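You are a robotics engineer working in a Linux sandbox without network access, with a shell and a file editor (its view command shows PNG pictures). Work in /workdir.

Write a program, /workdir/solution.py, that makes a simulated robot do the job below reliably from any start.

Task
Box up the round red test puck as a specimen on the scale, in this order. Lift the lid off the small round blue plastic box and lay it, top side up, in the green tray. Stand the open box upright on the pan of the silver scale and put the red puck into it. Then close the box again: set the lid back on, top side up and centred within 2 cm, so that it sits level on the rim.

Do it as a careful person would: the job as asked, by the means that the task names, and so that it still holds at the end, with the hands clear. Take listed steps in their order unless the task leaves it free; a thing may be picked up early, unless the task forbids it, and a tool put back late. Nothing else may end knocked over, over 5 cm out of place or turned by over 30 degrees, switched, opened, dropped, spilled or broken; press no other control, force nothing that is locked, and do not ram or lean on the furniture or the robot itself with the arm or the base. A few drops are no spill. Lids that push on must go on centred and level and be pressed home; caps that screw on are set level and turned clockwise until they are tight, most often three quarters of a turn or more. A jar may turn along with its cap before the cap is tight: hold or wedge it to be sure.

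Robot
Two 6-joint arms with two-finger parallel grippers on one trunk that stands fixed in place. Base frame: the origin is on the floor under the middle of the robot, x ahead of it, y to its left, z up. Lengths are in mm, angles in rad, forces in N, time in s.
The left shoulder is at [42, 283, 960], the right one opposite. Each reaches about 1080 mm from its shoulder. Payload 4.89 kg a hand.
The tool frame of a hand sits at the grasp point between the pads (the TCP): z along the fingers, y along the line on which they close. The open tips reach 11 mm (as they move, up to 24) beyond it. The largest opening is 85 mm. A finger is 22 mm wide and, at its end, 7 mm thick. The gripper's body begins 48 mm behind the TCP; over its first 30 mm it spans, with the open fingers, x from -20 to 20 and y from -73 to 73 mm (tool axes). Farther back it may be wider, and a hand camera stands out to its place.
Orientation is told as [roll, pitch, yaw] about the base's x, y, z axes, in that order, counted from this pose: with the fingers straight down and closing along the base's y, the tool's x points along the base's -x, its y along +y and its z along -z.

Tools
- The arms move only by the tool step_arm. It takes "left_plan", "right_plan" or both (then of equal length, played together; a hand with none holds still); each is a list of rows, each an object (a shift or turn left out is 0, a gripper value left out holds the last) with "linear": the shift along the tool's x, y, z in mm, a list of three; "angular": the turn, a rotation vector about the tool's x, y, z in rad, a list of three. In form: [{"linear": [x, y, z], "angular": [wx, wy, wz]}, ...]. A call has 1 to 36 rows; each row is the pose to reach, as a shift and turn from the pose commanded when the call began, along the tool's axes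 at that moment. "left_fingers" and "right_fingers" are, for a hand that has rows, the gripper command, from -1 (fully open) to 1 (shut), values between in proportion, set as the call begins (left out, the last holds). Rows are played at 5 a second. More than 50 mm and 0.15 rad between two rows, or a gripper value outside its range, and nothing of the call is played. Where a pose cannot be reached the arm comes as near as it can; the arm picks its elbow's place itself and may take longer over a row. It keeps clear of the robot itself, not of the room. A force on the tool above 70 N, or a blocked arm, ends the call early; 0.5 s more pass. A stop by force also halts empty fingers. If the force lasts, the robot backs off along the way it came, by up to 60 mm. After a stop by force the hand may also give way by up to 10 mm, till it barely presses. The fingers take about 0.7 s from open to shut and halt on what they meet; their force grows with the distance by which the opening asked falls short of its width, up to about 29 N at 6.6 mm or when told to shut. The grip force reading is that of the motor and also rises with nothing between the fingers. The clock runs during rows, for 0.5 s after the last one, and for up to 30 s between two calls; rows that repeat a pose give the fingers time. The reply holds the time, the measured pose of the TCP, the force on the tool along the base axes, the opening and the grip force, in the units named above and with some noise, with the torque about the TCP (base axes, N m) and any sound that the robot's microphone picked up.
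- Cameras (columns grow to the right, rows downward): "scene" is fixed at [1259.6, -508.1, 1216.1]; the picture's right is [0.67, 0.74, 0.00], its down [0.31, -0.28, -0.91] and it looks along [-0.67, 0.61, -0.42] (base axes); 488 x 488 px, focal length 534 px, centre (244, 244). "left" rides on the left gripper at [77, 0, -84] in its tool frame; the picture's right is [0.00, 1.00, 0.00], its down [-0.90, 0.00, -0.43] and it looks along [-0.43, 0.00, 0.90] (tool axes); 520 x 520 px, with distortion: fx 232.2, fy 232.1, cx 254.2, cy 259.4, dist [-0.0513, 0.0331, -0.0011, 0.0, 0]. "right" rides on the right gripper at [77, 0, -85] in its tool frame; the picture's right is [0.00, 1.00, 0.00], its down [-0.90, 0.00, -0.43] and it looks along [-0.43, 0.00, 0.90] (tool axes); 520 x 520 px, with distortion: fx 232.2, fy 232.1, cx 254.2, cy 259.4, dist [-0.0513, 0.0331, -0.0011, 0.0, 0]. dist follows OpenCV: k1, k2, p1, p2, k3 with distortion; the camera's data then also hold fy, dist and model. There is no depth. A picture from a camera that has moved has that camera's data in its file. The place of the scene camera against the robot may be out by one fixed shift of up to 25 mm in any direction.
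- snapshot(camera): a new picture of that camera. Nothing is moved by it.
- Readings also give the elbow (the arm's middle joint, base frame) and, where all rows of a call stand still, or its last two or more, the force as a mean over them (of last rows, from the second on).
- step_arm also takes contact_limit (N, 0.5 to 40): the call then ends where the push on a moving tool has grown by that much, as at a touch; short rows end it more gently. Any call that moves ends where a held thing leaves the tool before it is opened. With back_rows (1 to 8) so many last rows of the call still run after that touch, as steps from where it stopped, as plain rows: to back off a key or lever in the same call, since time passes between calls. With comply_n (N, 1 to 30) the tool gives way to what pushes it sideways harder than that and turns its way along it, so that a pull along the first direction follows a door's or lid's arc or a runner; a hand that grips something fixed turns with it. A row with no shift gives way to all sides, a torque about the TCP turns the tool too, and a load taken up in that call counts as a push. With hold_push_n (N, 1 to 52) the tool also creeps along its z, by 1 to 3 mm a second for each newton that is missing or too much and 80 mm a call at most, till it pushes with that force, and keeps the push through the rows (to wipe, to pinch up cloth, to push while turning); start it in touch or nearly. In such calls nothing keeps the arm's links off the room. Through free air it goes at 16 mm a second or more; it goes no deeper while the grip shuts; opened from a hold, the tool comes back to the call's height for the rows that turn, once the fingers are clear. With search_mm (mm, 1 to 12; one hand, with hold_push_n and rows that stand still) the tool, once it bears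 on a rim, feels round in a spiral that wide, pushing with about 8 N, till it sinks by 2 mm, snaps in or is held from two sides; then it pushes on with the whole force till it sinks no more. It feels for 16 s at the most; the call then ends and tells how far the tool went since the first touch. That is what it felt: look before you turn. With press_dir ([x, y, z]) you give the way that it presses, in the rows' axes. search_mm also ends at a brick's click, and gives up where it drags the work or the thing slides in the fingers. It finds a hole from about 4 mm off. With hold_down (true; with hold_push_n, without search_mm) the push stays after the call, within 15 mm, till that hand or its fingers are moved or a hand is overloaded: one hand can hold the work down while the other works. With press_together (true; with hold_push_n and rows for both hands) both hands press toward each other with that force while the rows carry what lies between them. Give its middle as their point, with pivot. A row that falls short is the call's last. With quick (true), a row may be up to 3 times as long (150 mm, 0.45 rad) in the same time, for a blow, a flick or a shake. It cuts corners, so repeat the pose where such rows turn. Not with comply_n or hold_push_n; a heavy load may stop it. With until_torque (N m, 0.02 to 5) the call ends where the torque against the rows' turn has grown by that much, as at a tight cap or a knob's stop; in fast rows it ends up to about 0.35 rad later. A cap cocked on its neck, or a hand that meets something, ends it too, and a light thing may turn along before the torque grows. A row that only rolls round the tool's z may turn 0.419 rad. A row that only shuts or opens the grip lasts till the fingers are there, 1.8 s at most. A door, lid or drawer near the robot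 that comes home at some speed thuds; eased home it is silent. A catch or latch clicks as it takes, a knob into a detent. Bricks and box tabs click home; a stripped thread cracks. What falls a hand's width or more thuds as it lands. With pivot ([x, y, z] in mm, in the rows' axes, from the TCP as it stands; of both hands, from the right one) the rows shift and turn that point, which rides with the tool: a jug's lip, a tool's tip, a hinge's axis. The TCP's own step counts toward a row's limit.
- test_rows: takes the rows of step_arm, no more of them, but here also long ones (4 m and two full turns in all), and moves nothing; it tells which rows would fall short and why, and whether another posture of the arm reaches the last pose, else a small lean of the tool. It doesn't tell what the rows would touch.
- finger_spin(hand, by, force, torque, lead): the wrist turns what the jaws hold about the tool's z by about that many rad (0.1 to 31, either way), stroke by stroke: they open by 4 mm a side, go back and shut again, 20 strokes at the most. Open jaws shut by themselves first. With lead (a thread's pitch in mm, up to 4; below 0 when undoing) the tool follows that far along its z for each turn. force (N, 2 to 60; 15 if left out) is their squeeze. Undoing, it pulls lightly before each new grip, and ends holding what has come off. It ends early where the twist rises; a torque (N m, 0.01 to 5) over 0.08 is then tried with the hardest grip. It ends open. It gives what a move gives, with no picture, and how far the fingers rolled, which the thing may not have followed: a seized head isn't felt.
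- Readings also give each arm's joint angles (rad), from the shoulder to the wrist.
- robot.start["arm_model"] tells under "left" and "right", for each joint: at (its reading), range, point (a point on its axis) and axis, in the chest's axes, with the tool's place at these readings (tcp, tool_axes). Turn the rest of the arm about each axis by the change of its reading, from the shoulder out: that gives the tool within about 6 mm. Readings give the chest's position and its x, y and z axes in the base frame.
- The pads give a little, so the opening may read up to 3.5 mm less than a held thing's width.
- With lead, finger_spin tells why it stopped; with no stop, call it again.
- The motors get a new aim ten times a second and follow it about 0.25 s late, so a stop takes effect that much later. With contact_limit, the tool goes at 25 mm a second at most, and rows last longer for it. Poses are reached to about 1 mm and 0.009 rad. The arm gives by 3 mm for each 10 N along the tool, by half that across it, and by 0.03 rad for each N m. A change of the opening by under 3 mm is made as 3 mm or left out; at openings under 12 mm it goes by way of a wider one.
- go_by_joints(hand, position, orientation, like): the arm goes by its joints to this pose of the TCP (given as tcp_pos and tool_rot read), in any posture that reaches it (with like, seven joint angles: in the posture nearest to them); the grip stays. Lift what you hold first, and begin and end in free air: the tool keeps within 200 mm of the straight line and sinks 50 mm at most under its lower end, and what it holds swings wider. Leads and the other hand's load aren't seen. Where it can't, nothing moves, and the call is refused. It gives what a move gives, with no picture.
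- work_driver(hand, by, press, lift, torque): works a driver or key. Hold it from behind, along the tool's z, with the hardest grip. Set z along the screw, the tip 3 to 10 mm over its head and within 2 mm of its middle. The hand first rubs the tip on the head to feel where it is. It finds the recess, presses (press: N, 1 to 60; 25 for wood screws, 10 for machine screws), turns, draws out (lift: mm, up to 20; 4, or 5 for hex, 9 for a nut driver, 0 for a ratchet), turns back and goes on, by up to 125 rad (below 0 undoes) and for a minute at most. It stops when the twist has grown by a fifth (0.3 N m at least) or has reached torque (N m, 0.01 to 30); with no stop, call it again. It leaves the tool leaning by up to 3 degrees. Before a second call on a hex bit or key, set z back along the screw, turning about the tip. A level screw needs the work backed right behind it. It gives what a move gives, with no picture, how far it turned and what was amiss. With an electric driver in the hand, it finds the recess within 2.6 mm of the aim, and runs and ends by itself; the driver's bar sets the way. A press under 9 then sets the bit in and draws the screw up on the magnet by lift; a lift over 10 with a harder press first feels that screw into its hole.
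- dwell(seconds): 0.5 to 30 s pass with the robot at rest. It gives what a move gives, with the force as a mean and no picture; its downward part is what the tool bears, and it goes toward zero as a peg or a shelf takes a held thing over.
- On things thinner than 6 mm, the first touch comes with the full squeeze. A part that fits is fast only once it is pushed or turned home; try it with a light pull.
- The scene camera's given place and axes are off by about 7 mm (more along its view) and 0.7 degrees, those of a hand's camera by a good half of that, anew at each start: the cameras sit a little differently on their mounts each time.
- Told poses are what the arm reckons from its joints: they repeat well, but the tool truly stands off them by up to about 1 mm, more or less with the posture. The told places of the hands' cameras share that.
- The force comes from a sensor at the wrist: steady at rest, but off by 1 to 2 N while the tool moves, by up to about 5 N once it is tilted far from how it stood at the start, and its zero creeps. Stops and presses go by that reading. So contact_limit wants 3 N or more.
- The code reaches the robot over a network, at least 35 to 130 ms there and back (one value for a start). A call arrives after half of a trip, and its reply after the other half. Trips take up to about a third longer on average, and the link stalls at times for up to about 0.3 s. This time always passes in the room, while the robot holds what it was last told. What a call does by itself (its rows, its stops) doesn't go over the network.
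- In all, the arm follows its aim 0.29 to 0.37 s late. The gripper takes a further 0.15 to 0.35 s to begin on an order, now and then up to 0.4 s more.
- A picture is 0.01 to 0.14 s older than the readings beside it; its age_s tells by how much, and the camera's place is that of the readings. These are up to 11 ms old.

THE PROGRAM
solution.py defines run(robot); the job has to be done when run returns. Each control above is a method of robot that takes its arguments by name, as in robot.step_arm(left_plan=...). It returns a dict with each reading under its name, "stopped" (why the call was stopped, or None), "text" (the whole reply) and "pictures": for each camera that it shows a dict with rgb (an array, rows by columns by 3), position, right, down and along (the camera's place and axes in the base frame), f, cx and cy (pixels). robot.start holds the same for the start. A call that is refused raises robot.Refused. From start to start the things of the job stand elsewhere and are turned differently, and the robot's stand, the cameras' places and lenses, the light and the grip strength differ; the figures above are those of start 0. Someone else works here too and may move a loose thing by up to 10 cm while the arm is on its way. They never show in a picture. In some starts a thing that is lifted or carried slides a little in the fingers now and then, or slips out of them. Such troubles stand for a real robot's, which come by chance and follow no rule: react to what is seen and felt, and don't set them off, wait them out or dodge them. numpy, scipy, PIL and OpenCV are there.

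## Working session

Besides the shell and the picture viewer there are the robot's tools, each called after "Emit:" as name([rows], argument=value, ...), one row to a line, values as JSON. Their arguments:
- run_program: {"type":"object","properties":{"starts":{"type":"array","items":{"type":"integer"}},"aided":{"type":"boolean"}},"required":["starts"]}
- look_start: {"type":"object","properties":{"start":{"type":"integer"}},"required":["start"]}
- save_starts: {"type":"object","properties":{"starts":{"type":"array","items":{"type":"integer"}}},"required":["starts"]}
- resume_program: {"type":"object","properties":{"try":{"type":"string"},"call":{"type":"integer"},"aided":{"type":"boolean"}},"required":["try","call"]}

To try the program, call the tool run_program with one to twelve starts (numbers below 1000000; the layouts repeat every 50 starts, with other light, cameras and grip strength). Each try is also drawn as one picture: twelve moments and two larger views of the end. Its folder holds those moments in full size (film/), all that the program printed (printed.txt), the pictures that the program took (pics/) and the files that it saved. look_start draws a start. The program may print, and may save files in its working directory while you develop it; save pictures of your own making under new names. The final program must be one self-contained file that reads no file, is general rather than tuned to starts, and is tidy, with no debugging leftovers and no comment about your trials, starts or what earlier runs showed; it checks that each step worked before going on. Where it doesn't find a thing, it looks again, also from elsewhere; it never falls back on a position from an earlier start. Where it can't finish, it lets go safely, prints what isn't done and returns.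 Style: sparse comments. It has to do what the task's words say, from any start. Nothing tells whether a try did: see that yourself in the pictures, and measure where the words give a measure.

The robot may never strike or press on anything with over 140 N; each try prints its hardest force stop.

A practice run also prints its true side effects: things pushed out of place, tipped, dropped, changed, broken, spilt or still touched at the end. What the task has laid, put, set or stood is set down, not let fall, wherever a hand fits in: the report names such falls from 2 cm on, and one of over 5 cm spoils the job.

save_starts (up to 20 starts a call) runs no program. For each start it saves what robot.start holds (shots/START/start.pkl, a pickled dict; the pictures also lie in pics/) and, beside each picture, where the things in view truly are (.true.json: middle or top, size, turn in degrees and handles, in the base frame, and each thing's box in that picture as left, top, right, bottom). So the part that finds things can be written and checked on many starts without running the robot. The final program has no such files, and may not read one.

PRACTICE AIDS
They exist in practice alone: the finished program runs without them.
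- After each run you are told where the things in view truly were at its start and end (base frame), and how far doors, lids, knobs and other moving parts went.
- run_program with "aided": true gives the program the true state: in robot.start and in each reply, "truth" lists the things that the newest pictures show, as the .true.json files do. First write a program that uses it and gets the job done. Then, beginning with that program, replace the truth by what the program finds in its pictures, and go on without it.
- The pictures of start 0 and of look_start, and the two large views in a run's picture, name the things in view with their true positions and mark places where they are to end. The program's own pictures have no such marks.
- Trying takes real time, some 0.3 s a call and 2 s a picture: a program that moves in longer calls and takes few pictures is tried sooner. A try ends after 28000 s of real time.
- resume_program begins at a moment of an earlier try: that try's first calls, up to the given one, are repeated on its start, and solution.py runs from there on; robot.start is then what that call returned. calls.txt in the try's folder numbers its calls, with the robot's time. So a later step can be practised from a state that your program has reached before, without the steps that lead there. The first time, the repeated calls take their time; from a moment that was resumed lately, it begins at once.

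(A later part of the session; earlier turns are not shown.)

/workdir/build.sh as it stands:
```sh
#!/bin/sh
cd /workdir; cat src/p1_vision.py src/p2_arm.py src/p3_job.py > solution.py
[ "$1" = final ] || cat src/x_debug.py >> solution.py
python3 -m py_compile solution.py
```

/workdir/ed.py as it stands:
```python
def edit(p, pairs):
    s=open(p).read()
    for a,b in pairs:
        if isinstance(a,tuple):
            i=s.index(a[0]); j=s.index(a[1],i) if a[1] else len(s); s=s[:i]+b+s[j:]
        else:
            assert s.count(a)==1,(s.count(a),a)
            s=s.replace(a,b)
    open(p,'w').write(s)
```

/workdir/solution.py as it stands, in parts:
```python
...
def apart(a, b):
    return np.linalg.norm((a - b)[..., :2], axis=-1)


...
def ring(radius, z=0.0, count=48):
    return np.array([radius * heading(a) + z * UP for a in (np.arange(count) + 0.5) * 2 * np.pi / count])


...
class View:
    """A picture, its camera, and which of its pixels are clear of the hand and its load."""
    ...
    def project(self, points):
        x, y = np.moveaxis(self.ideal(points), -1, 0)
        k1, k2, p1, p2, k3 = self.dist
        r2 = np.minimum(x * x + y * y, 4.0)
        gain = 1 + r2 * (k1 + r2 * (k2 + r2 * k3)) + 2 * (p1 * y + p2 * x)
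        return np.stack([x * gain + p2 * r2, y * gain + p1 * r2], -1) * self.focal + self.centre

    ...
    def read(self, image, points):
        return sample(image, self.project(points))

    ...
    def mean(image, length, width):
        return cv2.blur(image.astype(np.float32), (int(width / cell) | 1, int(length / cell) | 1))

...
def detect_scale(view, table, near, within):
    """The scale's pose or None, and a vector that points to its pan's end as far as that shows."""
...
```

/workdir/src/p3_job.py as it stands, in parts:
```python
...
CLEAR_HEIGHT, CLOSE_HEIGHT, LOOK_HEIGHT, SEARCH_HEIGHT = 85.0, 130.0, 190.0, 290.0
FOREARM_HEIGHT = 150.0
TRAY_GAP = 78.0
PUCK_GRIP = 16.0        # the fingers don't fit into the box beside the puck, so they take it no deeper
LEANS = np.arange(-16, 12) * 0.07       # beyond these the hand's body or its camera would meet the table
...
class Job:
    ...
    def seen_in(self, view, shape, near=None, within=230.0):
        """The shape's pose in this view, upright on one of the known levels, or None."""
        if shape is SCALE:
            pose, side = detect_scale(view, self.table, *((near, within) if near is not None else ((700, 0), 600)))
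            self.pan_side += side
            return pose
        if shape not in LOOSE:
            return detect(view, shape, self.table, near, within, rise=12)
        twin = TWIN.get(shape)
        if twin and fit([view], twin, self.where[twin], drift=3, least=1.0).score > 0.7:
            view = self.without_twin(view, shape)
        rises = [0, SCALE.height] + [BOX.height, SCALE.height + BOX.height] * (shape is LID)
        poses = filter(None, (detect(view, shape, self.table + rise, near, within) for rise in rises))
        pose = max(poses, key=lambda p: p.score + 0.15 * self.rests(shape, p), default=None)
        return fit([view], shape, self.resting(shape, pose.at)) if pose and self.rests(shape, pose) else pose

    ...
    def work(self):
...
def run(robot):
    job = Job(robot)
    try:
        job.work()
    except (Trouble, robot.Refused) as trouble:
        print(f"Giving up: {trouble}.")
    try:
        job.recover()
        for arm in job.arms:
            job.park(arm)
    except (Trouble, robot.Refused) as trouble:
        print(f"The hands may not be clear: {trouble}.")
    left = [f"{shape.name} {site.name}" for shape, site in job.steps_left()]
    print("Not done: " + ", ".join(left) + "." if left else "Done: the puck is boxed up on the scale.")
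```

View /workdir/runs/016_start133/film.png

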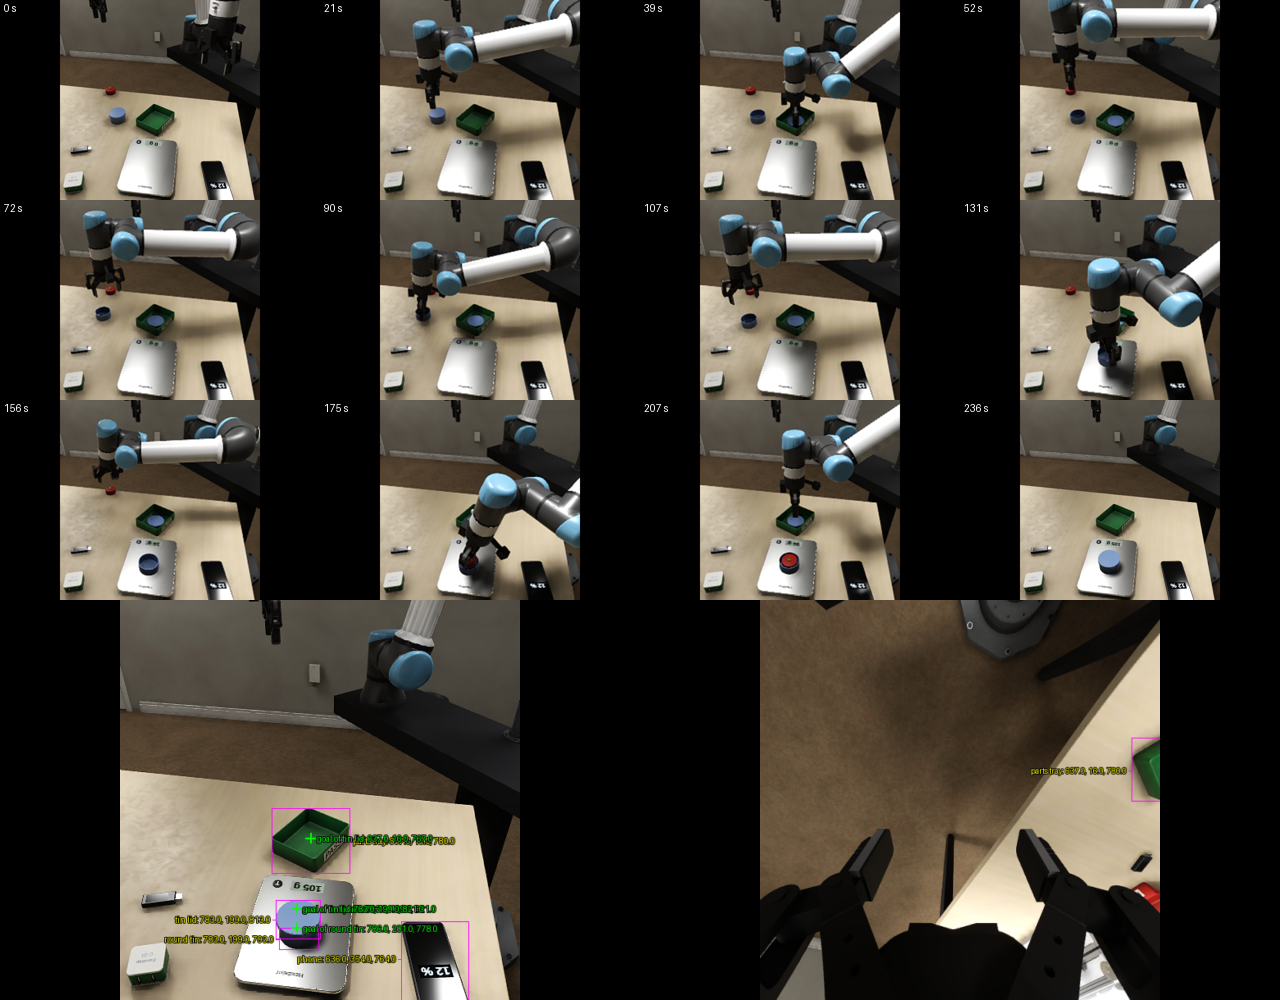

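```bash
cd /workdir && rm -rf src_v4 && cp -r src src_v4 && python3 - <<'EOF'
from ed import edit
edit('src/p3_job.py', [
("""            pose, side = detect_scale(view, self.table, *((near, within) if near is not None else ((700, 0), 600)))
""",
"""            pose, side = detect_scale(view, self.table, *(WORKSPACE if near is None else (near, within)))
"""),
("""FOREARM_HEIGHT = 150.0
""",
"""FOREARM_HEIGHT = 150.0
WORKSPACE = ((700.0, 0.0), 600.0)       # middle and half size of the area that the arms reach
"""),
("""    try:
        job.work()
    except (Trouble, robot.Refused) as trouble:
        print(f"Giving up: {trouble}.")
""",
"""    try:
        job.work()
    except Exception as error:      # whatever went wrong, the hands still have to let go
        print(f"Giving up: {error}.")
"""),
])
EOF
./build.sh final && wc -l solution.py && awk 'length>120{print FILENAME": "FNR": "length}' solution.py; grep -nE "debug|truth|open\(|pickle|json|trial|HARNESS|TODO|time\." solution.py; python3 -m pyflakes solution.py 2>&1 | head; python3 - <<'EOF'
import ast, re, collections
src = open('/workdir/solution.py').read()
tree = ast.parse(src)
names = collections.Counter(re.findall(r'[A-Za-z_]\w*', src))
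for n in ast.walk(tree):
    if isinstance(n, (ast.FunctionDef, ast.ClassDef)) and names[n.name] < 2: print('unused def', n.name)
    if isinstance(n, ast.Name) and isinstance(n.ctx, ast.Store) and names[n.id] < 2: print('unused name', n.id)
    if isinstance(n, ast.Attribute) and isinstance(n.ctx, ast.Store) and names[n.attr] < 2: print('unused attr', n.attr)
for f in ast.walk(tree):
    if isinstance(f, ast.FunctionDef):
        loads = {x.id for x in ast.walk(f) if isinstance(x, ast.Name) and isinstance(x.ctx, ast.Load)}
        stores = {x.id for x in ast.walk(f) if isinstance(x, ast.Name) and isinstance(x.ctx, ast.Store)} | {a.arg for a in f.args.args}
        u = stores - loads - {'_', 'self'}
        if u: print(f.name, 'unused locals', u)
print('comment lines', sum('#' in l for l in src.splitlines()), 'docstrings', src.count('"""')//2)
EOF
grep -n "#" solution.py; tail -n 18 solution.py
```

```text
1345 solution.py
python3.13: No module named pyflakes
comment lines 35 docstrings 77
16:TRAY_FLOOR, BOX_FLOOR = 4.0, 2.0        # thicknesses
17:TRAY_INSIDE = np.array([62.5, 52.5])    # half sizes
19:DISPLAY_SHIFT, PAN_SHIFT = 88.0, 18.0   # from the scale's middle, to opposite ends
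20:BUTTON = np.array([-85.0, -55.0, 18.0])     # the scale's black one, with x towards the pan
21:FAINTEST = {"blue": 0.03, "red": 0.3, "green": 0.1}     # least hue that can still be a thing of that colour
22:WOOD = np.array([1.10, 1.0, 0.83])      # the table's colour in neutral light
29:# ---------------------------------------------------------------- geometry
159:# ---------------------------------------------------------------- pictures
307:    if shape.colour == "blue" and reach < 4:      # lid, box and puck may overlap in the picture
361:        steps = 12 if share < 1.4 else 30       # a large patch may be several things
408:        elif pose.tilt > 1.2:       # its top has a brass pin
510:# ---------------------------------------------------------------- arms
544:        self.load = self.grip = None        # the held shape and its pose in the tool frame
665:# ---------------------------------------------------------------- grasps
675:    peek: float = 0.0       # how far the hand must overshoot for its camera to see the marker past the load
685:TWIN = {LID: BOX, BOX: LID}     # these two can pass for one another
687:CARRY_HEIGHT = 58.0     # of a load's underside over the table; the others are the TCP's
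690:WORKSPACE = ((700.0, 0.0), 600.0)       # middle and half size of the area that the arms reach
692:PUCK_GRIP = 16.0        # the fingers don't fit into the box beside the puck, so they take it no deeper
693:LEANS = np.arange(-16, 12) * 0.07       # beyond these the hand's body or its camera would meet the table
751:# ---------------------------------------------------------------- the job
769:        self.unsure = set()         # things that may have fallen or tipped
774:    # -- looking
831:                pose.score += 0.2       # the hands' cameras are the more exact
934:    # -- where things are
972:    # -- planning
1038:        if pose.askew:      # the pads must close along its level diameter, and stay above what it leans on
1101:    # -- handling
1105:        self.failed_grasps.append(grasp)        # till it has worked
1106:        if abs(arm.twist(grasp) - arm.twist(arm.stance)) + abs(grasp.lean) > 0.7:       # turn while still high up
1121:                arm.set_gap(arm.gap - 4)        # lest the fingers be wedged in it
1200:        self.failed_spots.append(self.where[BARE_SPOT])     # till it has worked
1223:    # -- checking
1270:    # -- the steps
1336:    except Exception as error:      # whatever went wrong, the hands still have to let go
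            except (Trouble, self.robot.Refused) as trouble:
                print(f"Trying again: {trouble}.")


def run(robot):
    job = Job(robot)
    try:
        job.work()
    except Exception as error:      # whatever went wrong, the hands still have to let go
        print(f"Giving up: {error}.")
    try:
        job.recover()
        for arm in job.arms:
            job.park(arm)
    except (Trouble, robot.Refused) as trouble:
        print(f"The hands may not be clear: {trouble}.")
    left = [f"{shape.name} {site.name}" for shape, site in job.steps_left()]
    print("Not done: " + ", ".join(left) + "." if left else "Done: the puck is boxed up on the scale.")
```

```bash
cd /workdir && grep -n -B1 '"""' solution.py | grep -v '^--' | sed 's/^\([0-9]*\)[-:] */\1 /' | cut -c1-150
```

```text
1 """Box up the red test puck on the scale: lid to tray, box to pan, puck in, lid on.
3 Lengths are in mm, angles in rad. Things are found by fitting their outlines to the pictures.
4 """
25 class Trouble(Exception):
26 """Something didn't work; it may be tried again."""
55 def prism(radius, low, high, half=(0.0, 0.0)):
56 """Vertices of a cylinder or, with half sizes, of a block with rounded corners."""
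70 class Pose:
71 """A frame; that of a thing sits in the middle of its underside."""
101 def slope(self):
102 """The heading towards which it is tilted."""
143 def finger_reach(gap):
144 """How far the tips stand beyond the TCP; they swing on a 57 mm link."""
148 def hand_parts(gap):
149 """The gripper as convex parts in the tool frame."""
165 class View:
166 """A picture, its camera, and which of its pixels are clear of the hand and its load."""
184 def tabletop(self):
185 """Brightness against the table's where a pixel has the table's hue, else 0."""
227 def white_balance(picture):
228 """Channel gains that take out a camera's colour cast, judged by the table."""
237 def sample(image, pixels):
238 """The image at a list or grid of pixels; 0 outside it."""
244 def outline(view, shape, pose, count=90):
245 """Points on the shape's silhouette and their outward normals in the picture."""
266 def find_edges(image, pixels, normals, reach):
267 """Offset, along each normal, of the steepest fall in the image, and the size of that fall."""
277 def edge_motion(view, points, normals):
278 """Pixels that each edge moves along its normal per mm of its point along x, y and z."""
283 def robust_step(jacobian, offsets, usable, slack, so_far, scale):
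284 """Least-squares step that ignores outliers; slack is the prior's spread for each unknown."""
294 def edge_terms(view, shape, pose, reach):
295 """For each outline point: how its pixel moves with the pose, where its edge lies, and how well it agrees."""
316 def fit(views, shape, pose, rise=0.0, turn=(0.0, 0.0, 0.0), drift=30.0, least=0.6):
317 """Refine a pose on the colour edges; rise, turn and drift say how far its height, axes and place may stray.
319 The score is the share of the visible outline that matches, if the share `least` is visible.
320 """
333 def patches(view, shape):
334 """The pixels of the shape's colour; the box may hold the puck."""
339 def coarse_match(views, shape, middle, shifts, turns):
340 """For each turn, the shifted pose at which the shape's colour best fills its outline; best first."""
353 def guesses(view, shape, z, near, within, turns):
354 """Rough poses at about height z, one for each patch of the shape's colour that could be it."""
369 def hollowness(view, shape, pose):
370 """From -1 to 1, whether the shade changes sharply just inside the upper face's edge, as it does at a rim."""
378 def topness(view, shape, pose):
379 """From -1 to 1, whether the upper face looks like the thing's top: the box's is hollow, the lid's plain."""
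384 def detect(view, shape, z, near=None, within=np.inf, rise=0.0):
385 """The best match of a shape that stands upright at about height z, or None."""
391 def fit_tumbled(views, shape, rough):
392 """The pose of a round thing that may lie any way; its ends aren't told apart."""
399 def oriented(views, shape, pose):
400 """The pose, flipped if the faces that show say so."""
413 def scale_evidence(view, middle, yaw, half, cell, unseen):
414 """On a level grid, how well each of the scale's four sides and a display at either end would match."""
446 def match_scale(view, middle, yaw, half, cell):
447 """The best place for the scale's top at this yaw, and how clearly its x points away from the display."""
454 def dark_spot(view, point):
455 """From 0 to 1, how much darker a small level spot is than its surround."""
462 def detect_scale(view, table, near, within):
463 """The scale's pose or None, and a vector that points to its pan's end as far as that shows."""
475 def scale_stands(view, pose):
476 """Whether all that shows of the scale's sides is still where it was."""
481 def fit_mount(picture, mount, gap):
482 """A hand camera's true pose in the tool frame, from the edges of the open finger pads."""
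513 class Stance:
514 """A tool pose: the fingers point down and lean towards the heading yaw; the camera rides behind."""
533 def swing_and_yaw(tool):
534 """The level rotation vector that swings the fingers from straight down, and the yaw that remains."""
570 def bearing(self, point):
571 """The heading of the arm's plane when its wrist is over the point."""
578 def forearm(self, stance):
579 """Where the forearm ends, and the direction of the link from there to the wrist."""
592 def drawn_in(self, stance):
593 """The stance, moved towards the robot as far as it takes to reach it."""
607 def move(self, goal, pace, **options):
608 """Go straight to the goal at up to pace mm a row; returns why the arm stopped early, if it did."""
631 def feel(self, goal, pace=5.0):
632 """Move slowly and stop at a touch; tells whether there was one."""
641 def look(self, picture=None):
642 """A view from the hand; on the way it checks the camera's mount or how the load lies."""
653 def follow_load(self, view):
654 """Between the pads a load can only slide along x and z, and swing about y."""
668 class Site:
669 """Where a thing is put: over a marker, its underside at the height rest, the fingertips no lower than rim."""
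697 def grip_depth(shape, site):
698 """How far below a level thing's top the lowest corner of a fingertip goes."""
702 def leans(shape, site):
703 """The leans of the hand, least first; for the sites of the job only those that give a broad hold."""
708 def grasp_stance(shape, pose, site, yaw, lean):
709 """The stance that takes the thing by its round side, at the middle of what the pads cover of it."""
723 def release_lean(grip):
724 """The lean that holds a load nearest to upright, and the tilt that is left.
726 A load that would fall back on its top from there is set down flat on its top.
727 """
733 def release_stance(shape, grip, site, point, yaw, extra=0.0):
734 """The stance in which the load, or else a fingertip, touches down at the point."""
742 def hand_points(gap):
743 """Points on the outside of the fingers, and of the body and the camera, in the tool frame."""
780 def engage(self, arm):
781 """Give this arm the table; the other one waits by its shoulder."""
792 def rise(self, arm, height=CLEAR_HEIGHT):
793 """Straight up till the fingers are over all low things, then on as the reach allows."""
798 def overlook(self, arm, point, height=LOOK_HEIGHT, twist=0.0):
799 """A view of the point from well above."""
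808 def search_views(self, near=None):
809 """Ever more views: from over the last known place, from the fixed camera, from all round."""
822 def survey(self):
823 """Find the table's height and the things, first in the pictures of the start."""
834 def measure_table(self, views):
835 """The things' sizes in the pictures tell how far away they are."""
843 def find_closed_box(self, arm):
844 """A close view of the closed box fixes the table's height."""
857 def seen_in(self, view, shape, near=None, within=230.0):
858 """The shape's pose in this view, upright on one of the known levels, or None."""
877 def glimpse(self, view, shape, near=None):
878 """Like seen_in, but a thing that lies any other way is told too, with a score of 0."""
891 def search(self, shape, misses=()):
892 """Look everywhere but in the poses where it wasn't."""
901 def inspect(self, arm, shape):
902 """Look at a thing from above and note where it is; search for it if it has gone."""
916 def examine(self, arm, shape):
917 """Three close views tell how a thing lies that may have fallen."""
939 def resting(self, shape, point):
940 """The pose in which the shape would stand, on the table or a known thing, at this point."""
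951 def centre(self, site):
952 """The middle of the site, at the height of a thing's underside there."""
974 def nearest_arm(self, point):
975 """The arm at work if it gets about over the point, else the nearer one."""
980 def shortfall(self, arm, point):
981 """By how much an upright hand fails to get over the point."""
984 def aim(self, site):
985 """Where the underside of the thing is to go; a far pan is used on its near side."""
995 def clearance(self, stance, shape):
996 """How far the hand stays from the table and the known things; height, being surer, counts fivefold."""
1012 def crowding(self, stance, shape):
1013 """A cost for coming near known things, and for the parts of the hand that aren't seen to be in free space."""
1024 def carry_stance(self, stance, shape, grip):
1025 """The stance over this one that keeps the load clear of all low things."""
1064 def plan(self, shape, site, arms):
1065 """The cost, arm and grasp that bring the thing to the site with the least lean and crowding, or None."""
1078 def route(self, shape, site, arms):
1079 """Arm, grasp and stop: the site, or the table if the thing must be righted or go to the other arm."""
1086 def bare_spot(self, wish, arms, shape):
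1087 """The place nearest the wish that these arms reach and that is seen to be bare table."""
1136 def sight(self, view, site):
1137 """The pose of a site's marker in a view that the load partly blocks, or None."""
1146 def line_up(self, arm, site):
1147 """Carry the load over the site as it is now seen; returns the stance that puts it down there."""
1204 def drag(self, arm, shape):
1205 """With the shut fingertips on top of a thing, slide it away from what keeps the fingers from it."""
1225 def check(self, arm, shape, site):
1226 """See from above what has become of the thing that was just put down."""
1242 def puck_in_box(self, arm):
1243 """It is in if its red fills the box and hides none of the rim."""
1253 def check_closed(self, arm):
1254 """From a slant both the lid and the wall of the box under it show."""
1301 def recover(self):
1302 """Get both hands empty, open and clear; a load is set down, not dropped."""
```

```bash
cd /workdir && cp solution.py /tmp/before.py && python3 - <<'EOF'
import re, ast
drop = """prism slope hand_parts white_balance sample outline patches detect dark_spot scale_stands topness_ oriented
feel overlook survey search inspect resting nearest_arm carry_stance bare_spot check grip_depth leans find_closed_box
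hand_points centre shortfall edge_motion detect_ fit_tumbled_ sight rise guesses""".split()
for path in ('src/p1_vision.py', 'src/p2_arm.py', 'src/p3_job.py'):
    s = open(path).read()
    for name in drop:
        s = re.sub(r'(def %s\([^\n]*\):\n) *"""[^\n]*"""\n' % name, r'\1', s)
    open(path, 'w').write(s)
EOF
./build.sh final && python3 - <<'EOF'
import ast
def strip(p):
    t = ast.parse(open(p).read())
    for n in ast.walk(t):
        if isinstance(n, (ast.FunctionDef, ast.ClassDef, ast.Module)) and ast.get_docstring(n) is not None:
            n.body = n.body[1:]
    return ast.dump(t)
print('same code:', strip('/tmp/before.py') == strip('/workdir/solution.py'))
s = open('/workdir/solution.py').read()
print(len(s.splitlines()), 'lines;', s.count('"""') // 2, 'docstrings')
EOF
md5sum solution.py
```

```text
same code: True
1314 lines; 46 docstrings
e4193aa22373c8c76c68aa3dca9ff3d5  solution.py
```

Emit:
run_program(starts=[40,41,42,43,44,45,46,47,48,49], aided=false)

```text
start 40: the program ran to its end; ended at 179 s after 109 calls; force stops 0; side effects: none; picture: runs/017_start40/film.png
truly, at the start (base frame, mm): tin lid middle [757.0, -21.0, 795.0], turned -45.0 degrees; parts tray middle [457.0, 204.0, 780.0], turned 54.0 degrees; round tin middle [757.0, -21.0, 775.0], turned -45.0 degrees; parts scale pan top [786.0, 271.0, 778.0], turned -42.0 degrees; test puck middle [596.0, -134.0, 772.0], turned 143.0 degrees; parts scale middle [774.0, 258.0, 769.0], turned -42.0 degrees; phone middle [636.0, 424.0, 764.0], turned -33.0 degrees; parts scale tare button middle [758.0, 157.0, 779.0], slid to -0.0 (shut 0.0, open 2.0); brass insert middle [596.0, -134.0, 781.0], slid to 0.0 (shut 0.0, open 5.0); pad cord middle [887.0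, 458.0, 762.0]; charging pad middle [771.0, 573.0, 764.0], turned -45.0 degrees; usb charger middle [1001.0, 187.0, 775.0], turned -25.0 degrees; usb plug middle [1010.0, 404.0, 764.0], turned 174.0 degrees; usb meter middle [941.0, 61.0, 765.0], turned 155.0 degrees
truly, at the end (base frame, mm): tin lid middle [787.0, 270.0, 813.0], turned 105.0 degrees; parts tray middle [458.0, 204.0, 780.0], turned 53.0 degrees; round tin middle [787.0, 270.0, 793.0], turned -21.0 degrees; parts scale pan top [786.0, 271.0, 778.0], turned -42.0 degrees; phone middle [636.0, 424.0, 764.0], turned -33.0 degrees
truly, parts that move: parts scale tare button slides from 0 (shut) to 2 (open) mm: -0 at the start, -0 to -0 on the way, -0 at the end; brass insert slides from 0 (shut) to 5 (open) mm: 0 at the start, 0 to 0 on the way, 0 at the end; green charger prongs turns from 0 (shut) to 90 (open) degrees: 0 at the start, 0 to 0 on the way, 0 at the end; orange charger prongs turns from 0 (shut) to 90 (open) degrees: 0 at the start, 0 to 0 on the way, 0 at the end; outlet switch turns from -12 (shut) to 12 (open) degrees: -12 at the start, -12 to -12 on the way, -12 at the end
Trying again: the box isn't where it was.
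Done: the puck is boxed up on the scale.

start 41: the program ran to its end; ended at 180 s after 102 calls; force stops 0; side effects: none; picture: runs/017_start41/film.png
truly, at the start (base frame, mm): tin lid middle [792.0, -57.0, 795.0], turned -45.0 degrees; parts tray middle [650.0, -2.0, 780.0], turned -51.0 degrees; round tin middle [792.0, -57.0, 775.0], turned -45.0 degrees; parts scale pan top [822.0, 236.0, 778.0], turned -42.0 degrees; test puck middle [859.0, -278.0, 772.0], turned 8.0 degrees; parts scale tare button middle [793.0, 122.0, 779.0], slid to -0.0 (shut 0.0, open 2.0); parts scale middle [810.0, 223.0, 769.0], turned -42.0 degrees; phone middle [672.0, 389.0, 764.0], turned -33.0 degrees; brass insert middle [859.0, -278.0, 781.0], slid to 0.0 (shut 0.0, open 5.0)
truly, at the end (base frame, mm): tin lid middle [820.0, 234.0, 813.0], turned -40.0 degrees; parts tray middle [650.0, -2.0, 780.0], turned -51.0 degrees; round tin middle [820.0, 234.0, 793.0], turned -23.0 degrees; parts scale pan top [822.0, 236.0, 778.0], turned -42.0 degrees; phone middle [672.0, 389.0, 764.0], turned -33.0 degrees
truly, parts that move: parts scale tare button slides from 0 (shut) to 2 (open) mm: -0 at the start, -0 to -0 on the way, -0 at the end; brass insert slides from 0 (shut) to 5 (open) mm: 0 at the start, 0 to 0 on the way, 0 at the end; left case latch turns from 0 (shut) to 80 (open) degrees: 0 at the start, 0 to 0 on the way, 0 at the end; green charger prongs turns from 0 (shut) to 90 (open) degrees: 0 at the start, 0 to 0 on the way, 0 at the end; orange charger prongs turns from 0 (shut) to 90 (open) degrees: 0 at the start, 0 to 0 on the way, 0 at the end; carrying handle turns from 0 (shut) to 90 (open) degrees: 0 at the start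, 0 to 0 on the way, 0 at the end; outlet switch turns from -12 (shut) to 12 (open) degrees: -12 at the start, -12 to -12 on the way, -12 at the end
Done: the puck is boxed up on the scale.

start 42: the program ran to its end; ended at 245 s after 142 calls; force stops 0; side effects: none; picture: runs/017_start42/film.png
truly, at the start (base frame, mm): tin lid middle [792.0, -57.0, 795.0], turned -45.0 degrees; parts tray middle [504.0, 135.0, 780.0], turned 123.0 degrees; round tin middle [792.0, -57.0, 775.0], turned -45.0 degrees; parts scale pan top [822.0, 236.0, 778.0], turned -42.0 degrees; test puck middle [957.0, -295.0, 772.0], turned 65.0 degrees; phone middle [672.0, 389.0, 764.0], turned -33.0 degrees; parts scale middle [810.0, 223.0, 769.0], turned -42.0 degrees; parts scale tare button middle [793.0, 122.0, 779.0], slid to -0.0 (shut 0.0, open 2.0); brass insert middle [957.0, -295.0, 781.0], slid to 0.0 (shut 0.0, open 5.0); charging pad middle [806.0, 537.0, 764.0], turned -45.0 degrees
truly, at the end (base frame, mm): tin lid middle [819.0, 236.0, 813.0], turned -89.0 degrees; parts tray middle [504.0, 135.0, 780.0], turned 123.0 degrees; round tin middle [819.0, 236.0, 793.0], turned -24.0 degrees; parts scale pan top [822.0, 236.0, 778.0], turned -42.0 degrees; phone middle [672.0, 389.0, 764.0], turned -33.0 degrees
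truly, parts that move: parts scale tare button slides from 0 (shut) to 2 (open) mm: -0 at the start, -0 to -0 on the way, -0 at the end; brass insert slides from 0 (shut) to 5 (open) mm: 0 at the start, 0 to 0 on the way, 0 at the end; green charger prongs turns from 0 (shut) to 90 (open) degrees: 0 at the start, 0 to 0 on the way, 0 at the end; orange charger prongs turns from 0 (shut) to 90 (open) degrees: 0 at the start, 0 to 0 on the way, 0 at the end; left case latch turns from 0 (shut) to 80 (open) degrees: 0 at the start, 0 to 0 on the way, 0 at the end; carrying handle turns from 0 (shut) to 90 (open) degrees: 0 at the start, 0 to 0 on the way, 0 at the end; outlet switch turns from -12 (shut) to 12 (open) degrees: -12 at the start, -12 to -12 on the way, -12 at the end
Trying again: the lid slipped out of the fingers.
Trying again: the lid slipped out of the fingers.
Done: the puck is boxed up on the scale.

start 43: the program ran to its end; ended at 232 s after 128 calls; force stops 0; side effects: none; picture: runs/017_start43/film.png
truly, at the start (base frame, mm): tin lid middle [757.0, -92.0, 795.0], turned -45.0 degrees; parts tray middle [594.0, -147.0, 780.0], turned -90.0 degrees; round tin middle [757.0, -92.0, 775.0], turned -45.0 degrees; parts scale pan top [786.0, 201.0, 778.0], turned -42.0 degrees; test puck middle [820.0, -338.0, 772.0], turned 130.0 degrees; parts scale tare button middle [758.0, 87.0, 779.0], slid to -0.0 (shut 0.0, open 2.0); brass insert middle [820.0, -338.0, 781.0], slid to 0.0 (shut 0.0, open 5.0); parts scale middle [774.0, 187.0, 769.0], turned -42.0 degrees; phone middle [636.0, 354.0, 764.0], turned -33.0 degrees
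truly, at the end (base frame, mm): tin lid middle [784.0, 203.0, 813.0], turned 4.0 degrees; parts tray middle [594.0, -147.0, 780.0], turned -90.0 degrees; round tin middle [784.0, 202.0, 793.0], turned -32.0 degrees; parts scale pan top [786.0, 201.0, 778.0], turned -42.0 degrees; phone middle [636.0, 354.0, 764.0], turned -33.0 degrees; charging pad middle [771.0, 502.0, 764.0], turned -45.0 degrees
truly, parts that move: parts scale tare button slides from 0 (shut) to 2 (open) mm: -0 at the start, -0 to -0 on the way, -0 at the end; brass insert slides from 0 (shut) to 5 (open) mm: 0 at the start, 0 to 0 on the way, 0 at the end; left case latch turns from 0 (shut) to 80 (open) degrees: 0 at the start, 0 to 0 on the way, 0 at the end; green charger prongs turns from 0 (shut) to 90 (open) degrees: 0 at the start, 0 to 0 on the way, 0 at the end; orange charger prongs turns from 0 (shut) to 90 (open) degrees: 0 at the start, 0 to 0 on the way, 0 at the end; outlet switch turns from -12 (shut) to 12 (open) degrees: -12 at the start, -12 to -12 on the way, -12 at the end; carrying handle turns from 0 (shut) to 90 (open) degrees: 0 at the start, 0 to 0 on the way, 0 at the end
Trying again: the box isn't where it was.
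Trying again: the puck slipped out of the fingers.
Done: the puck is boxed up on the scale.

start 44: the program ran to its end; ended at 166 s after 100 calls; force stops 0; side effects: none; picture: runs/017_start44/film.png
truly, at the start (base frame, mm): tin lid middle [686.0, -92.0, 795.0], turned -45.0 degrees; parts tray middle [445.0, 183.0, 780.0], turned 45.0 degrees; round tin middle [686.0, -92.0, 775.0], turned -45.0 degrees; parts scale pan top [716.0, 201.0, 778.0], turned -42.0 degrees; test puck middle [785.0, -259.0, 772.0], turned 52.0 degrees; parts scale tare button middle [687.0, 87.0, 779.0], slid to -0.0 (shut 0.0, open 2.0); parts scale middle [704.0, 187.0, 769.0], turned -42.0 degrees; phone middle [566.0, 354.0, 764.0], turned -33.0 degrees; brass insert middle [785.0, -259.0, 781.0], slid to 0.0 (shut 0.0, open 5.0); pad cord middle [816.0, 387.0, 762.0]; charging pad middle [700.0, 502.0, 764.0], turned -45.0 degrees
truly, at the end (base frame, mm): tin lid middle [710.0, 208.0, 813.0], turned -30.0 degrees; parts tray middle [445.0, 183.0, 780.0], turned 45.0 degrees; round tin middle [709.0, 207.0, 793.0], turned -23.0 degrees; parts scale pan top [716.0, 201.0, 778.0], turned -42.0 degrees; phone middle [566.0, 354.0, 764.0], turned -33.0 degrees; charging pad middle [700.0, 502.0, 764.0], turned -45.0 degrees; parts scale middle [704.0, 187.0, 769.0], turned -42.0 degrees
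truly, parts that move: parts scale tare button slides from 0 (shut) to 2 (open) mm: -0 at the start, -0 to -0 on the way, -0 at the end; brass insert slides from 0 (shut) to 5 (open) mm: 0 at the start, 0 to 0 on the way, 0 at the end; green charger prongs turns from 0 (shut) to 90 (open) degrees: 0 at the start, 0 to 0 on the way, 0 at the end; orange charger prongs turns from 0 (shut) to 90 (open) degrees: 0 at the start, 0 to 0 on the way, 0 at the end; outlet switch turns from -12 (shut) to 12 (open) degrees: -12 at the start, -12 to -12 on the way, -12 at the end; left case latch turns from 0 (shut) to 80 (open) degrees: 0 at the start, 0 to 0 on the way, 0 at the end; carrying handle turns from 0 (shut) to 90 (open) degrees: 0 at the start, 0 to 0 on the way, 0 at the end
Done: the puck is boxed up on the scale.

start 45: the program ran to its end; ended at 165 s after 100 calls; force stops 0; side effects: none; picture: runs/017_start45/film.png
truly, at the start (base frame, mm): tin lid middle [792.0, -57.0, 795.0], turned -45.0 degrees; parts tray middle [487.0, 183.0, 780.0], turned -172.0 degrees; round tin middle [792.0, -57.0, 775.0], turned -45.0 degrees; parts scale pan top [822.0, 236.0, 778.0], turned -42.0 degrees; test puck middle [1000.0, -322.0, 772.0], turned 136.0 degrees; phone middle [672.0, 389.0, 764.0], turned -33.0 degrees; parts scale middle [810.0, 223.0, 769.0], turned -42.0 degrees; parts scale tare button middle [793.0, 122.0, 779.0], slid to -0.0 (shut 0.0, open 2.0); charging pad middle [806.0, 537.0, 764.0], turned -45.0 degrees; pad cord middle [922.0, 423.0, 762.0]
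truly, at the end (base frame, mm): tin lid middle [822.0, 238.0, 813.0], turned -57.0 degrees; parts tray middle [487.0, 183.0, 780.0], turned -172.0 degrees; round tin middle [821.0, 238.0, 793.0], turned -24.0 degrees; parts scale pan top [822.0, 236.0, 778.0], turned -42.0 degrees; phone middle [672.0, 389.0, 764.0], turned -33.0 degrees
truly, parts that move: parts scale tare button slides from 0 (shut) to 2 (open) mm: -0 at the start, -0 to -0 on the way, -0 at the end; green charger prongs turns from 0 (shut) to 90 (open) degrees: 0 at the start, 0 to 0 on the way, 0 at the end; brass insert slides from 0 (shut) to 5 (open) mm: 0 at the start, 0 to 0 on the way, 0 at the end; orange charger prongs turns from 0 (shut) to 90 (open) degrees: 0 at the start, 0 to 0 on the way, 0 at the end; outlet switch turns from -12 (shut) to 12 (open) degrees: -12 at the start, -12 to -12 on the way, -12 at the end; left case latch turns from 0 (shut) to 80 (open) degrees: 0 at the start, 0 to 0 on the way, 0 at the end; carrying handle turns from 0 (shut) to 90 (open) degrees: 0 at the start, 0 to 0 on the way, 0 at the end; right case latch turns from 0 (shut) to 80 (open) degrees: 0 at the start, 0 to 0 on the way, 0 at the end
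Done: the puck is boxed up on the scale.

start 46: the program ran to its end; ended at 166 s after 101 calls; force stops 0; side effects: none; picture: runs/017_start46/film.png
truly, at the start (base frame, mm): tin lid middle [721.0, -56.0, 795.0], turned -45.0 degrees; parts tray middle [512.0, 120.0, 780.0], turned 167.0 degrees; round tin middle [721.0, -56.0, 775.0], turned -45.0 degrees; parts scale pan top [751.0, 236.0, 778.0], turned -42.0 degrees; test puck middle [883.0, -279.0, 772.0], turned 165.0 degrees; phone middle [601.0, 389.0, 764.0], turned -33.0 degrees; parts scale tare button middle [722.0, 122.0, 779.0], slid to -0.0 (shut 0.0, open 2.0); parts scale middle [739.0, 223.0, 769.0], turned -42.0 degrees; brass insert middle [883.0, -279.0, 781.0], slid to 0.0 (shut 0.0, open 5.0)
truly, at the end (base frame, mm): tin lid middle [735.0, 232.0, 813.0], turned -70.0 degrees; parts tray middle [512.0, 120.0, 780.0], turned 167.0 degrees; round tin middle [736.0, 231.0, 793.0], turned -23.0 degrees; parts scale pan top [751.0, 236.0, 778.0], turned -42.0 degrees; phone middle [601.0, 389.0, 764.0], turned -33.0 degrees; charging pad middle [735.0, 538.0, 764.0], turned -45.0 degrees
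truly, parts that move: parts scale tare button slides from 0 (shut) to 2 (open) mm: -0 at the start, -0 to -0 on the way, -0 at the end; brass insert slides from 0 (shut) to 5 (open) mm: 0 at the start, 0 to 0 on the way, 0 at the end; green charger prongs turns from 0 (shut) to 90 (open) degrees: 0 at the start, 0 to 0 on the way, 0 at the end; left case latch turns from 0 (shut) to 80 (open) degrees: 0 at the start, 0 to 0 on the way, 0 at the end; orange charger prongs turns from 0 (shut) to 90 (open) degrees: 0 at the start, 0 to 0 on the way, 0 at the end; carrying handle turns from 0 (shut) to 90 (open) degrees: 0 at the start, 0 to 0 on the way, 0 at the end
Done: the puck is boxed up on the scale.

start 47: the program ran to its end; ended at 190 s after 108 calls; force stops 0; side effects: none; picture: runs/017_start47/film.png
truly, at the start (base frame, mm): tin lid middle [757.0, -92.0, 795.0], turned -45.0 degrees; parts tray middle [588.0, -38.0, 780.0], turned 72.0 degrees; round tin middle [757.0, -92.0, 775.0], turned -45.0 degrees; parts scale pan top [786.0, 201.0, 778.0], turned -42.0 degrees; test puck middle [900.0, -196.0, 772.0], turned -153.0 degrees; phone middle [636.0, 354.0, 764.0], turned -33.0 degrees; parts scale middle [774.0, 188.0, 769.0], turned -42.0 degrees; parts scale tare button middle [758.0, 87.0, 779.0], slid to -0.0 (shut 0.0, open 2.0); brass insert middle [900.0, -196.0, 781.0], slid to 0.0 (shut 0.0, open 5.0)
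truly, at the end (base frame, mm): tin lid middle [790.0, 201.0, 813.0], turned 81.0 degrees; parts tray middle [588.0, -38.0, 780.0], turned 72.0 degrees; round tin middle [789.0, 201.0, 793.0], turned -28.0 degrees; parts scale pan top [786.0, 201.0, 778.0], turned -42.0 degrees; phone middle [636.0, 354.0, 764.0], turned -33.0 degrees; charging pad middle [771.0, 502.0, 764.0], turned -45.0 degrees
truly, parts that move: parts scale tare button slides from 0 (shut) to 2 (open) mm: -0 at the start, -0 to -0 on the way, -0 at the end; brass insert slides from 0 (shut) to 5 (open) mm: 0 at the start, 0 to 0 on the way, 0 at the end; green charger prongs turns from 0 (shut) to 90 (open) degrees: 0 at the start, 0 to 0 on the way, 0 at the end; orange charger prongs turns from 0 (shut) to 90 (open) degrees: 0 at the start, 0 to 0 on the way, 0 at the end; left case latch turns from 0 (shut) to 80 (open) degrees: 0 at the start, 0 to 0 on the way, 0 at the end; carrying handle turns from 0 (shut) to 90 (open) degrees: 0 at the start, 0 to 0 on the way, 0 at the end
Trying again: the box isn't where it was.
Done: the puck is boxed up on the scale.

start 48: the program ran to its end; ended at 159 s after 98 calls; force stops 0; side effects: none; picture: runs/017_start48/film.png
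truly, at the start (base frame, mm): tin lid middle [721.0, -127.0, 795.0], turned -45.0 degrees; parts tray middle [464.0, 85.0, 780.0], turned 79.0 degrees; round tin middle [721.0, -127.0, 775.0], turned -45.0 degrees; parts scale pan top [751.0, 166.0, 778.0], turned -42.0 degrees; test puck middle [672.0, -22.0, 772.0], turned 147.0 degrees; phone middle [601.0, 318.0, 764.0], turned -33.0 degrees; parts scale middle [739.0, 152.0, 769.0], turned -42.0 degrees; brass insert middle [672.0, -22.0, 781.0], slid to 0.0 (shut 0.0, open 5.0); parts scale tare button middle [722.0, 52.0, 779.0], slid to -0.0 (shut 0.0, open 2.0); usb meter middle [905.0, -45.0, 765.0], turned 155.0 degrees
truly, at the end (base frame, mm): tin lid middle [745.0, 157.0, 813.0], turned -49.0 degrees; parts tray middle [464.0, 85.0, 780.0], turned 79.0 degrees; round tin middle [745.0, 157.0, 793.0], turned -23.0 degrees; parts scale pan top [751.0, 166.0, 778.0], turned -42.0 degrees; phone middle [601.0, 318.0, 764.0], turned -33.0 degrees; charging pad middle [735.0, 467.0, 764.0], turned -45.0 degrees
truly, parts that move: brass insert slides from 0 (shut) to 5 (open) mm: 0 at the start, 0 to 0 on the way, 0 at the end; parts scale tare button slides from 0 (shut) to 2 (open) mm: -0 at the start, -0 to -0 on the way, -0 at the end; green charger prongs turns from 0 (shut) to 90 (open) degrees: 0 at the start, 0 to 0 on the way, 0 at the end; orange charger prongs turns from 0 (shut) to 90 (open) degrees: 0 at the start, 0 to 0 on the way, 0 at the end
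Done: the puck is boxed up on the scale.

start 49: the program ran to its end; ended at 158 s after 99 calls; force stops 0; side effects: none; picture: runs/017_start49/film.png
truly, at the start (base frame, mm): tin lid middle [757.0, -92.0, 795.0], turned -45.0 degrees; parts tray middle [488.0, 168.0, 780.0], turned -156.0 degrees; round tin middle [757.0, -92.0, 775.0], turned -45.0 degrees; parts scale pan top [786.0, 201.0, 778.0], turned -42.0 degrees; test puck middle [637.0, -217.0, 772.0], turned -58.0 degrees; phone middle [636.0, 354.0, 764.0], turned -33.0 degrees; brass insert middle [637.0, -217.0, 781.0], slid to 0.0 (shut 0.0, open 5.0); parts scale middle [774.0, 187.0, 769.0], turned -42.0 degrees; parts scale tare button middle [758.0, 87.0, 779.0], slid to -0.0 (shut 0.0, open 2.0); charging pad middle [771.0, 502.0, 764.0], turned -45.0 degrees
truly, at the end (base frame, mm): tin lid middle [795.0, 206.0, 813.0], turned -32.0 degrees; parts tray middle [488.0, 168.0, 780.0], turned -156.0 degrees; round tin middle [796.0, 206.0, 793.0], turned -27.0 degrees; parts scale pan top [786.0, 201.0, 778.0], turned -42.0 degrees; phone middle [636.0, 354.0, 764.0], turned -33.0 degrees; charging pad middle [771.0, 502.0, 764.0], turned -45.0 degrees
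truly, parts that move: brass insert slides from 0 (shut) to 5 (open) mm: 0 at the start, 0 to 0 on the way, 0 at the end; parts scale tare button slides from 0 (shut) to 2 (open) mm: -0 at the start, -0 to -0 on the way, -0 at the end; green charger prongs turns from 0 (shut) to 90 (open) degrees: 0 at the start, 0 to 0 on the way, 0 at the end; orange charger prongs turns from 0 (shut) to 90 (open) degrees: 0 at the start, 0 to 0 on the way, 0 at the end
Done: the puck is boxed up on the scale.
```

```bash
cd /workdir && ls runs/017_start42/film; cut -c1-170 runs/017_start42/calls.txt | head -70; cat runs/017_start42/printed.txt
```

```text
00_0s.png
01_19s.png
02_31s.png
03_51s.png
04_71s.png
05_94s.png
06_108s.png
07_129s.png
08_152s.png
09_188s.png
10_210s.png
11_245s.png
1 7.6 s step_arm
2 9.7 s step_arm
3 9.8 s snapshot
4 13.2 s step_arm
5 13.2 s snapshot
6 14.9 s step_arm
7 14.9 s snapshot
8 19.1 s step_arm
9 19.2 s snapshot
10 23.4 s step_arm
11 23.5 s snapshot
12 25.1 s step_arm
13 27.1 s step_arm
14 27.2 s snapshot
15 29.3 s step_arm
16 31.0 s step_arm
17 31.1 s snapshot
18 34.3 s step_arm
19 35.4 s dwell
20 37.2 s step_arm
21 39.3 s step_arm
22 39.4 s snapshot
23 41.5 s step_arm
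24 41.5 s snapshot
25 45.0 s step_arm
26 45.1 s snapshot
27 50.5 s step_arm
28 50.6 s snapshot
29 54.0 s step_arm
30 54.1 s snapshot
31 58.9 s step_arm
32 59.0 s snapshot
33 60.6 s step_arm
34 63.8 s step_arm
35 63.9 s snapshot
36 66.2 s step_arm
37 68.3 s step_arm
38 68.4 s snapshot
39 70.1 s step_arm
40 71.2 s dwell
41 73.1 s step_arm
42 75.1 s step_arm
43 75.2 s snapshot
44 77.0 s step_arm
45 77.1 s snapshot
46 80.4 s step_arm
47 80.5 s snapshot
48 85.7 s step_arm
49 85.8 s snapshot
50 89.0 s step_arm
51 89.0 s snapshot
52 94.4 s step_arm
53 94.5 s snapshot
54 96.1 s step_arm
55 99.2 s step_arm
56 99.3 s snapshot
57 101.4 s step_arm
58 103.6 s step_arm
59 103.6 s snapshot
60 107.6 s step_arm
61 107.7 s snapshot
62 109.3 s step_arm
63 109.4 s snapshot
64 110.7 s step_arm
65 113.7 s step_arm
66 115.9 s step_arm
67 117.3 s step_arm
68 119.2 s step_arm
69 120.4 s step_arm
70 121.9 s step_arm
Trying again: the lid slipped out of the fingers.
Trying again: the lid slipped out of the fingers.
Done: the puck is boxed up on the scale.
```

View /workdir/runs/017_start42/film.png

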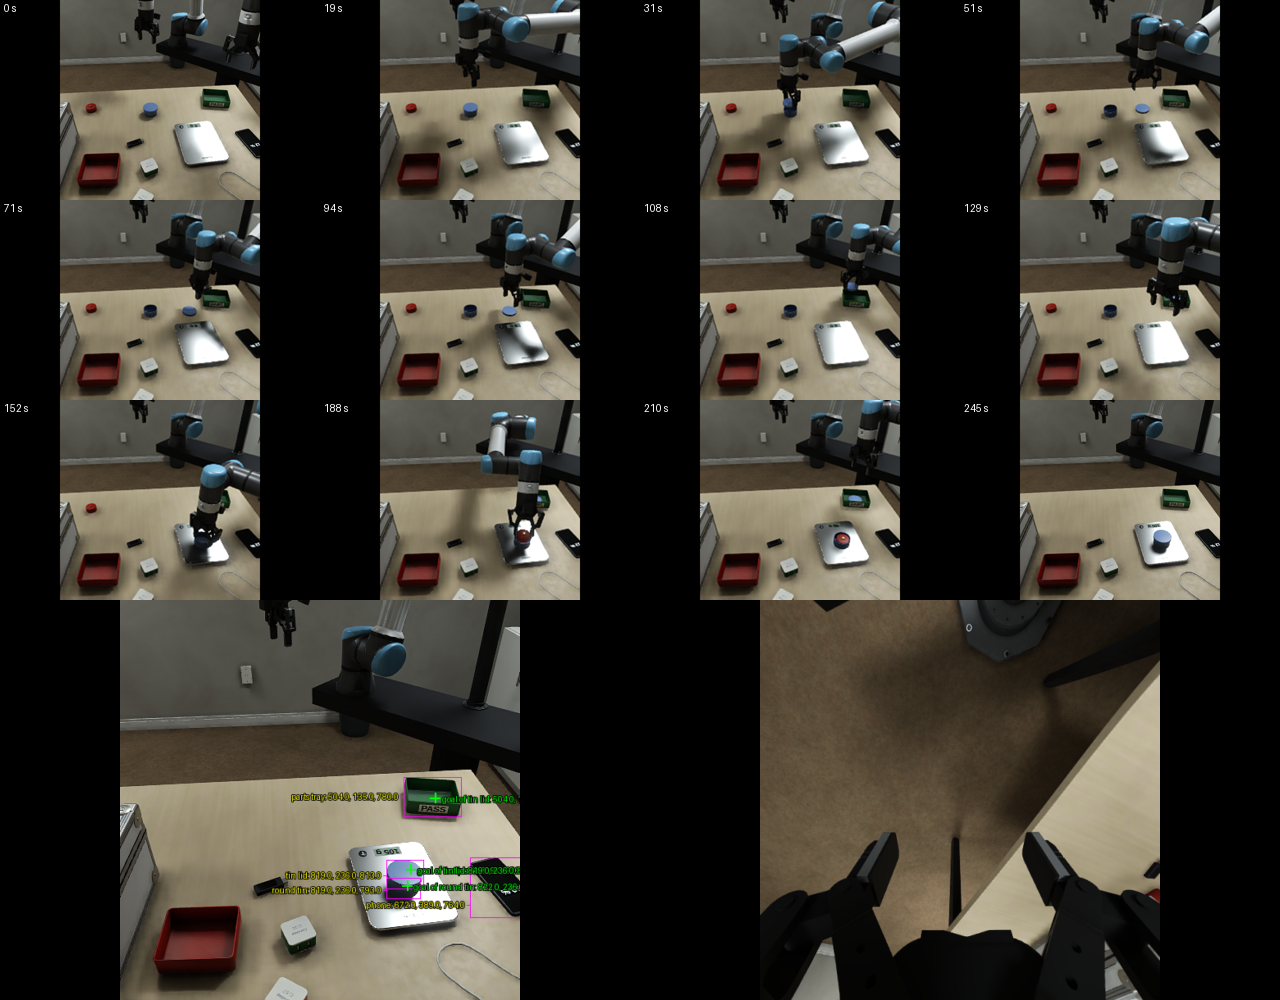

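```bash
cd /workdir && cat > verify.py <<'EOF'
import glob, json, numpy as np, cv2
from PIL import Image
import solution as S
T = {40:((457,204),(787,270)),41:((650,-2),(820,234)),42:((504,135),(819,236)),43:((594,-147),(784,202)),44:((445,183),(709,207)),
     45:((487,183),(821,238)),46:((512,120),(736,231)),47:((588,-38),(789,201)),48:((464,85),(745,157)),49:((488,168),(796,206))}
def load(p):
    d = json.load(open(p[:-4] + '.json')); d['rgb'] = np.array(Image.open(p).convert('RGB')); return d
def crop(d, v, pt, half, text):
    c = v.project(np.array([pt], float))[0].round().astype(int)
    im = cv2.copyMakeBorder(d['rgb'], 200, 200, 200, 200, cv2.BORDER_CONSTANT)
    im = cv2.resize(im[c[1]+200-half:c[1]+200+half, c[0]+200-half:c[0]+200+half], (200, 200), interpolation=cv2.INTER_CUBIC)
    cv2.putText(im, text, (3, 14), 0, 0.45, (255, 255, 0), 1); return im
cols = []
for s, (tray, box) in T.items():
    pics = [p for p in sorted(glob.glob(f'runs/017_start{s}/pics/*.png')) if 'scene' not in p]
    ds = [load(p) for p in pics]; vs = [S.View(d) for d in ds]
    def frac(v, colour, pt, r): return v.read(v.masks[colour], np.array(pt, float) + S.ring(r)).mean()
    high = lambda v, pt: v.camera.at[2] > 1000 and S.apart(v.camera.at, np.array([*pt, 0.])) < 160
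    a = next(i for i, v in enumerate(vs) if high(v, tray) and frac(v, 'blue', (*tray, 774), 20) > .9)
    b = next(i for i, v in enumerate(vs) if high(v, box) and frac(v, 'red', (*box, 802), 15) > .7)
    e = next(i for i, v in enumerate(vs) if high(v, box) and frac(v, 'blue', (*box, 790), 20) > .3)
    print(s, 'lid in tray', pics[a][-13:], 'box on pan', pics[e][-13:], 'puck in', pics[b][-13:], 'order ok', a < e < b)
    cols.append(np.vstack([crop(ds[a], vs[a], (*tray, 774), 80, f'{s} tray'), crop(ds[b], vs[b], (*box, 800), 85, f'{s} puck'),
                           crop(ds[-1], vs[-1], (*box, 805), 95, f'{s} closed')]))
Image.fromarray(np.vstack([np.hstack(cols[:5]), np.hstack(cols[5:])])).save('verify_final.png')
EOF
python3 verify.py
```

```text
40 lid in tray /039_left.png box on pan /075_left.png puck in /105_left.png order ok True
41 lid in tray 037_right.png box on pan /065_left.png puck in 094_right.png order ok True
42 lid in tray /090_left.png box on pan /115_left.png puck in 143_right.png order ok True
43 lid in tray 038_right.png box on pan /075_left.png puck in 128_right.png order ok True
44 lid in tray /037_left.png box on pan /064_left.png puck in 093_right.png order ok True
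45 lid in tray /038_left.png box on pan /064_left.png puck in 093_right.png order ok True
46 lid in tray /038_left.png box on pan /063_left.png puck in 093_right.png order ok True
47 lid in tray 038_right.png box on pan /074_left.png puck in 103_right.png order ok True
48 lid in tray /038_left.png box on pan /065_left.png puck in /093_left.png order ok True
49 lid in tray /038_left.png box on pan /064_left.png puck in /093_left.png order ok True
```

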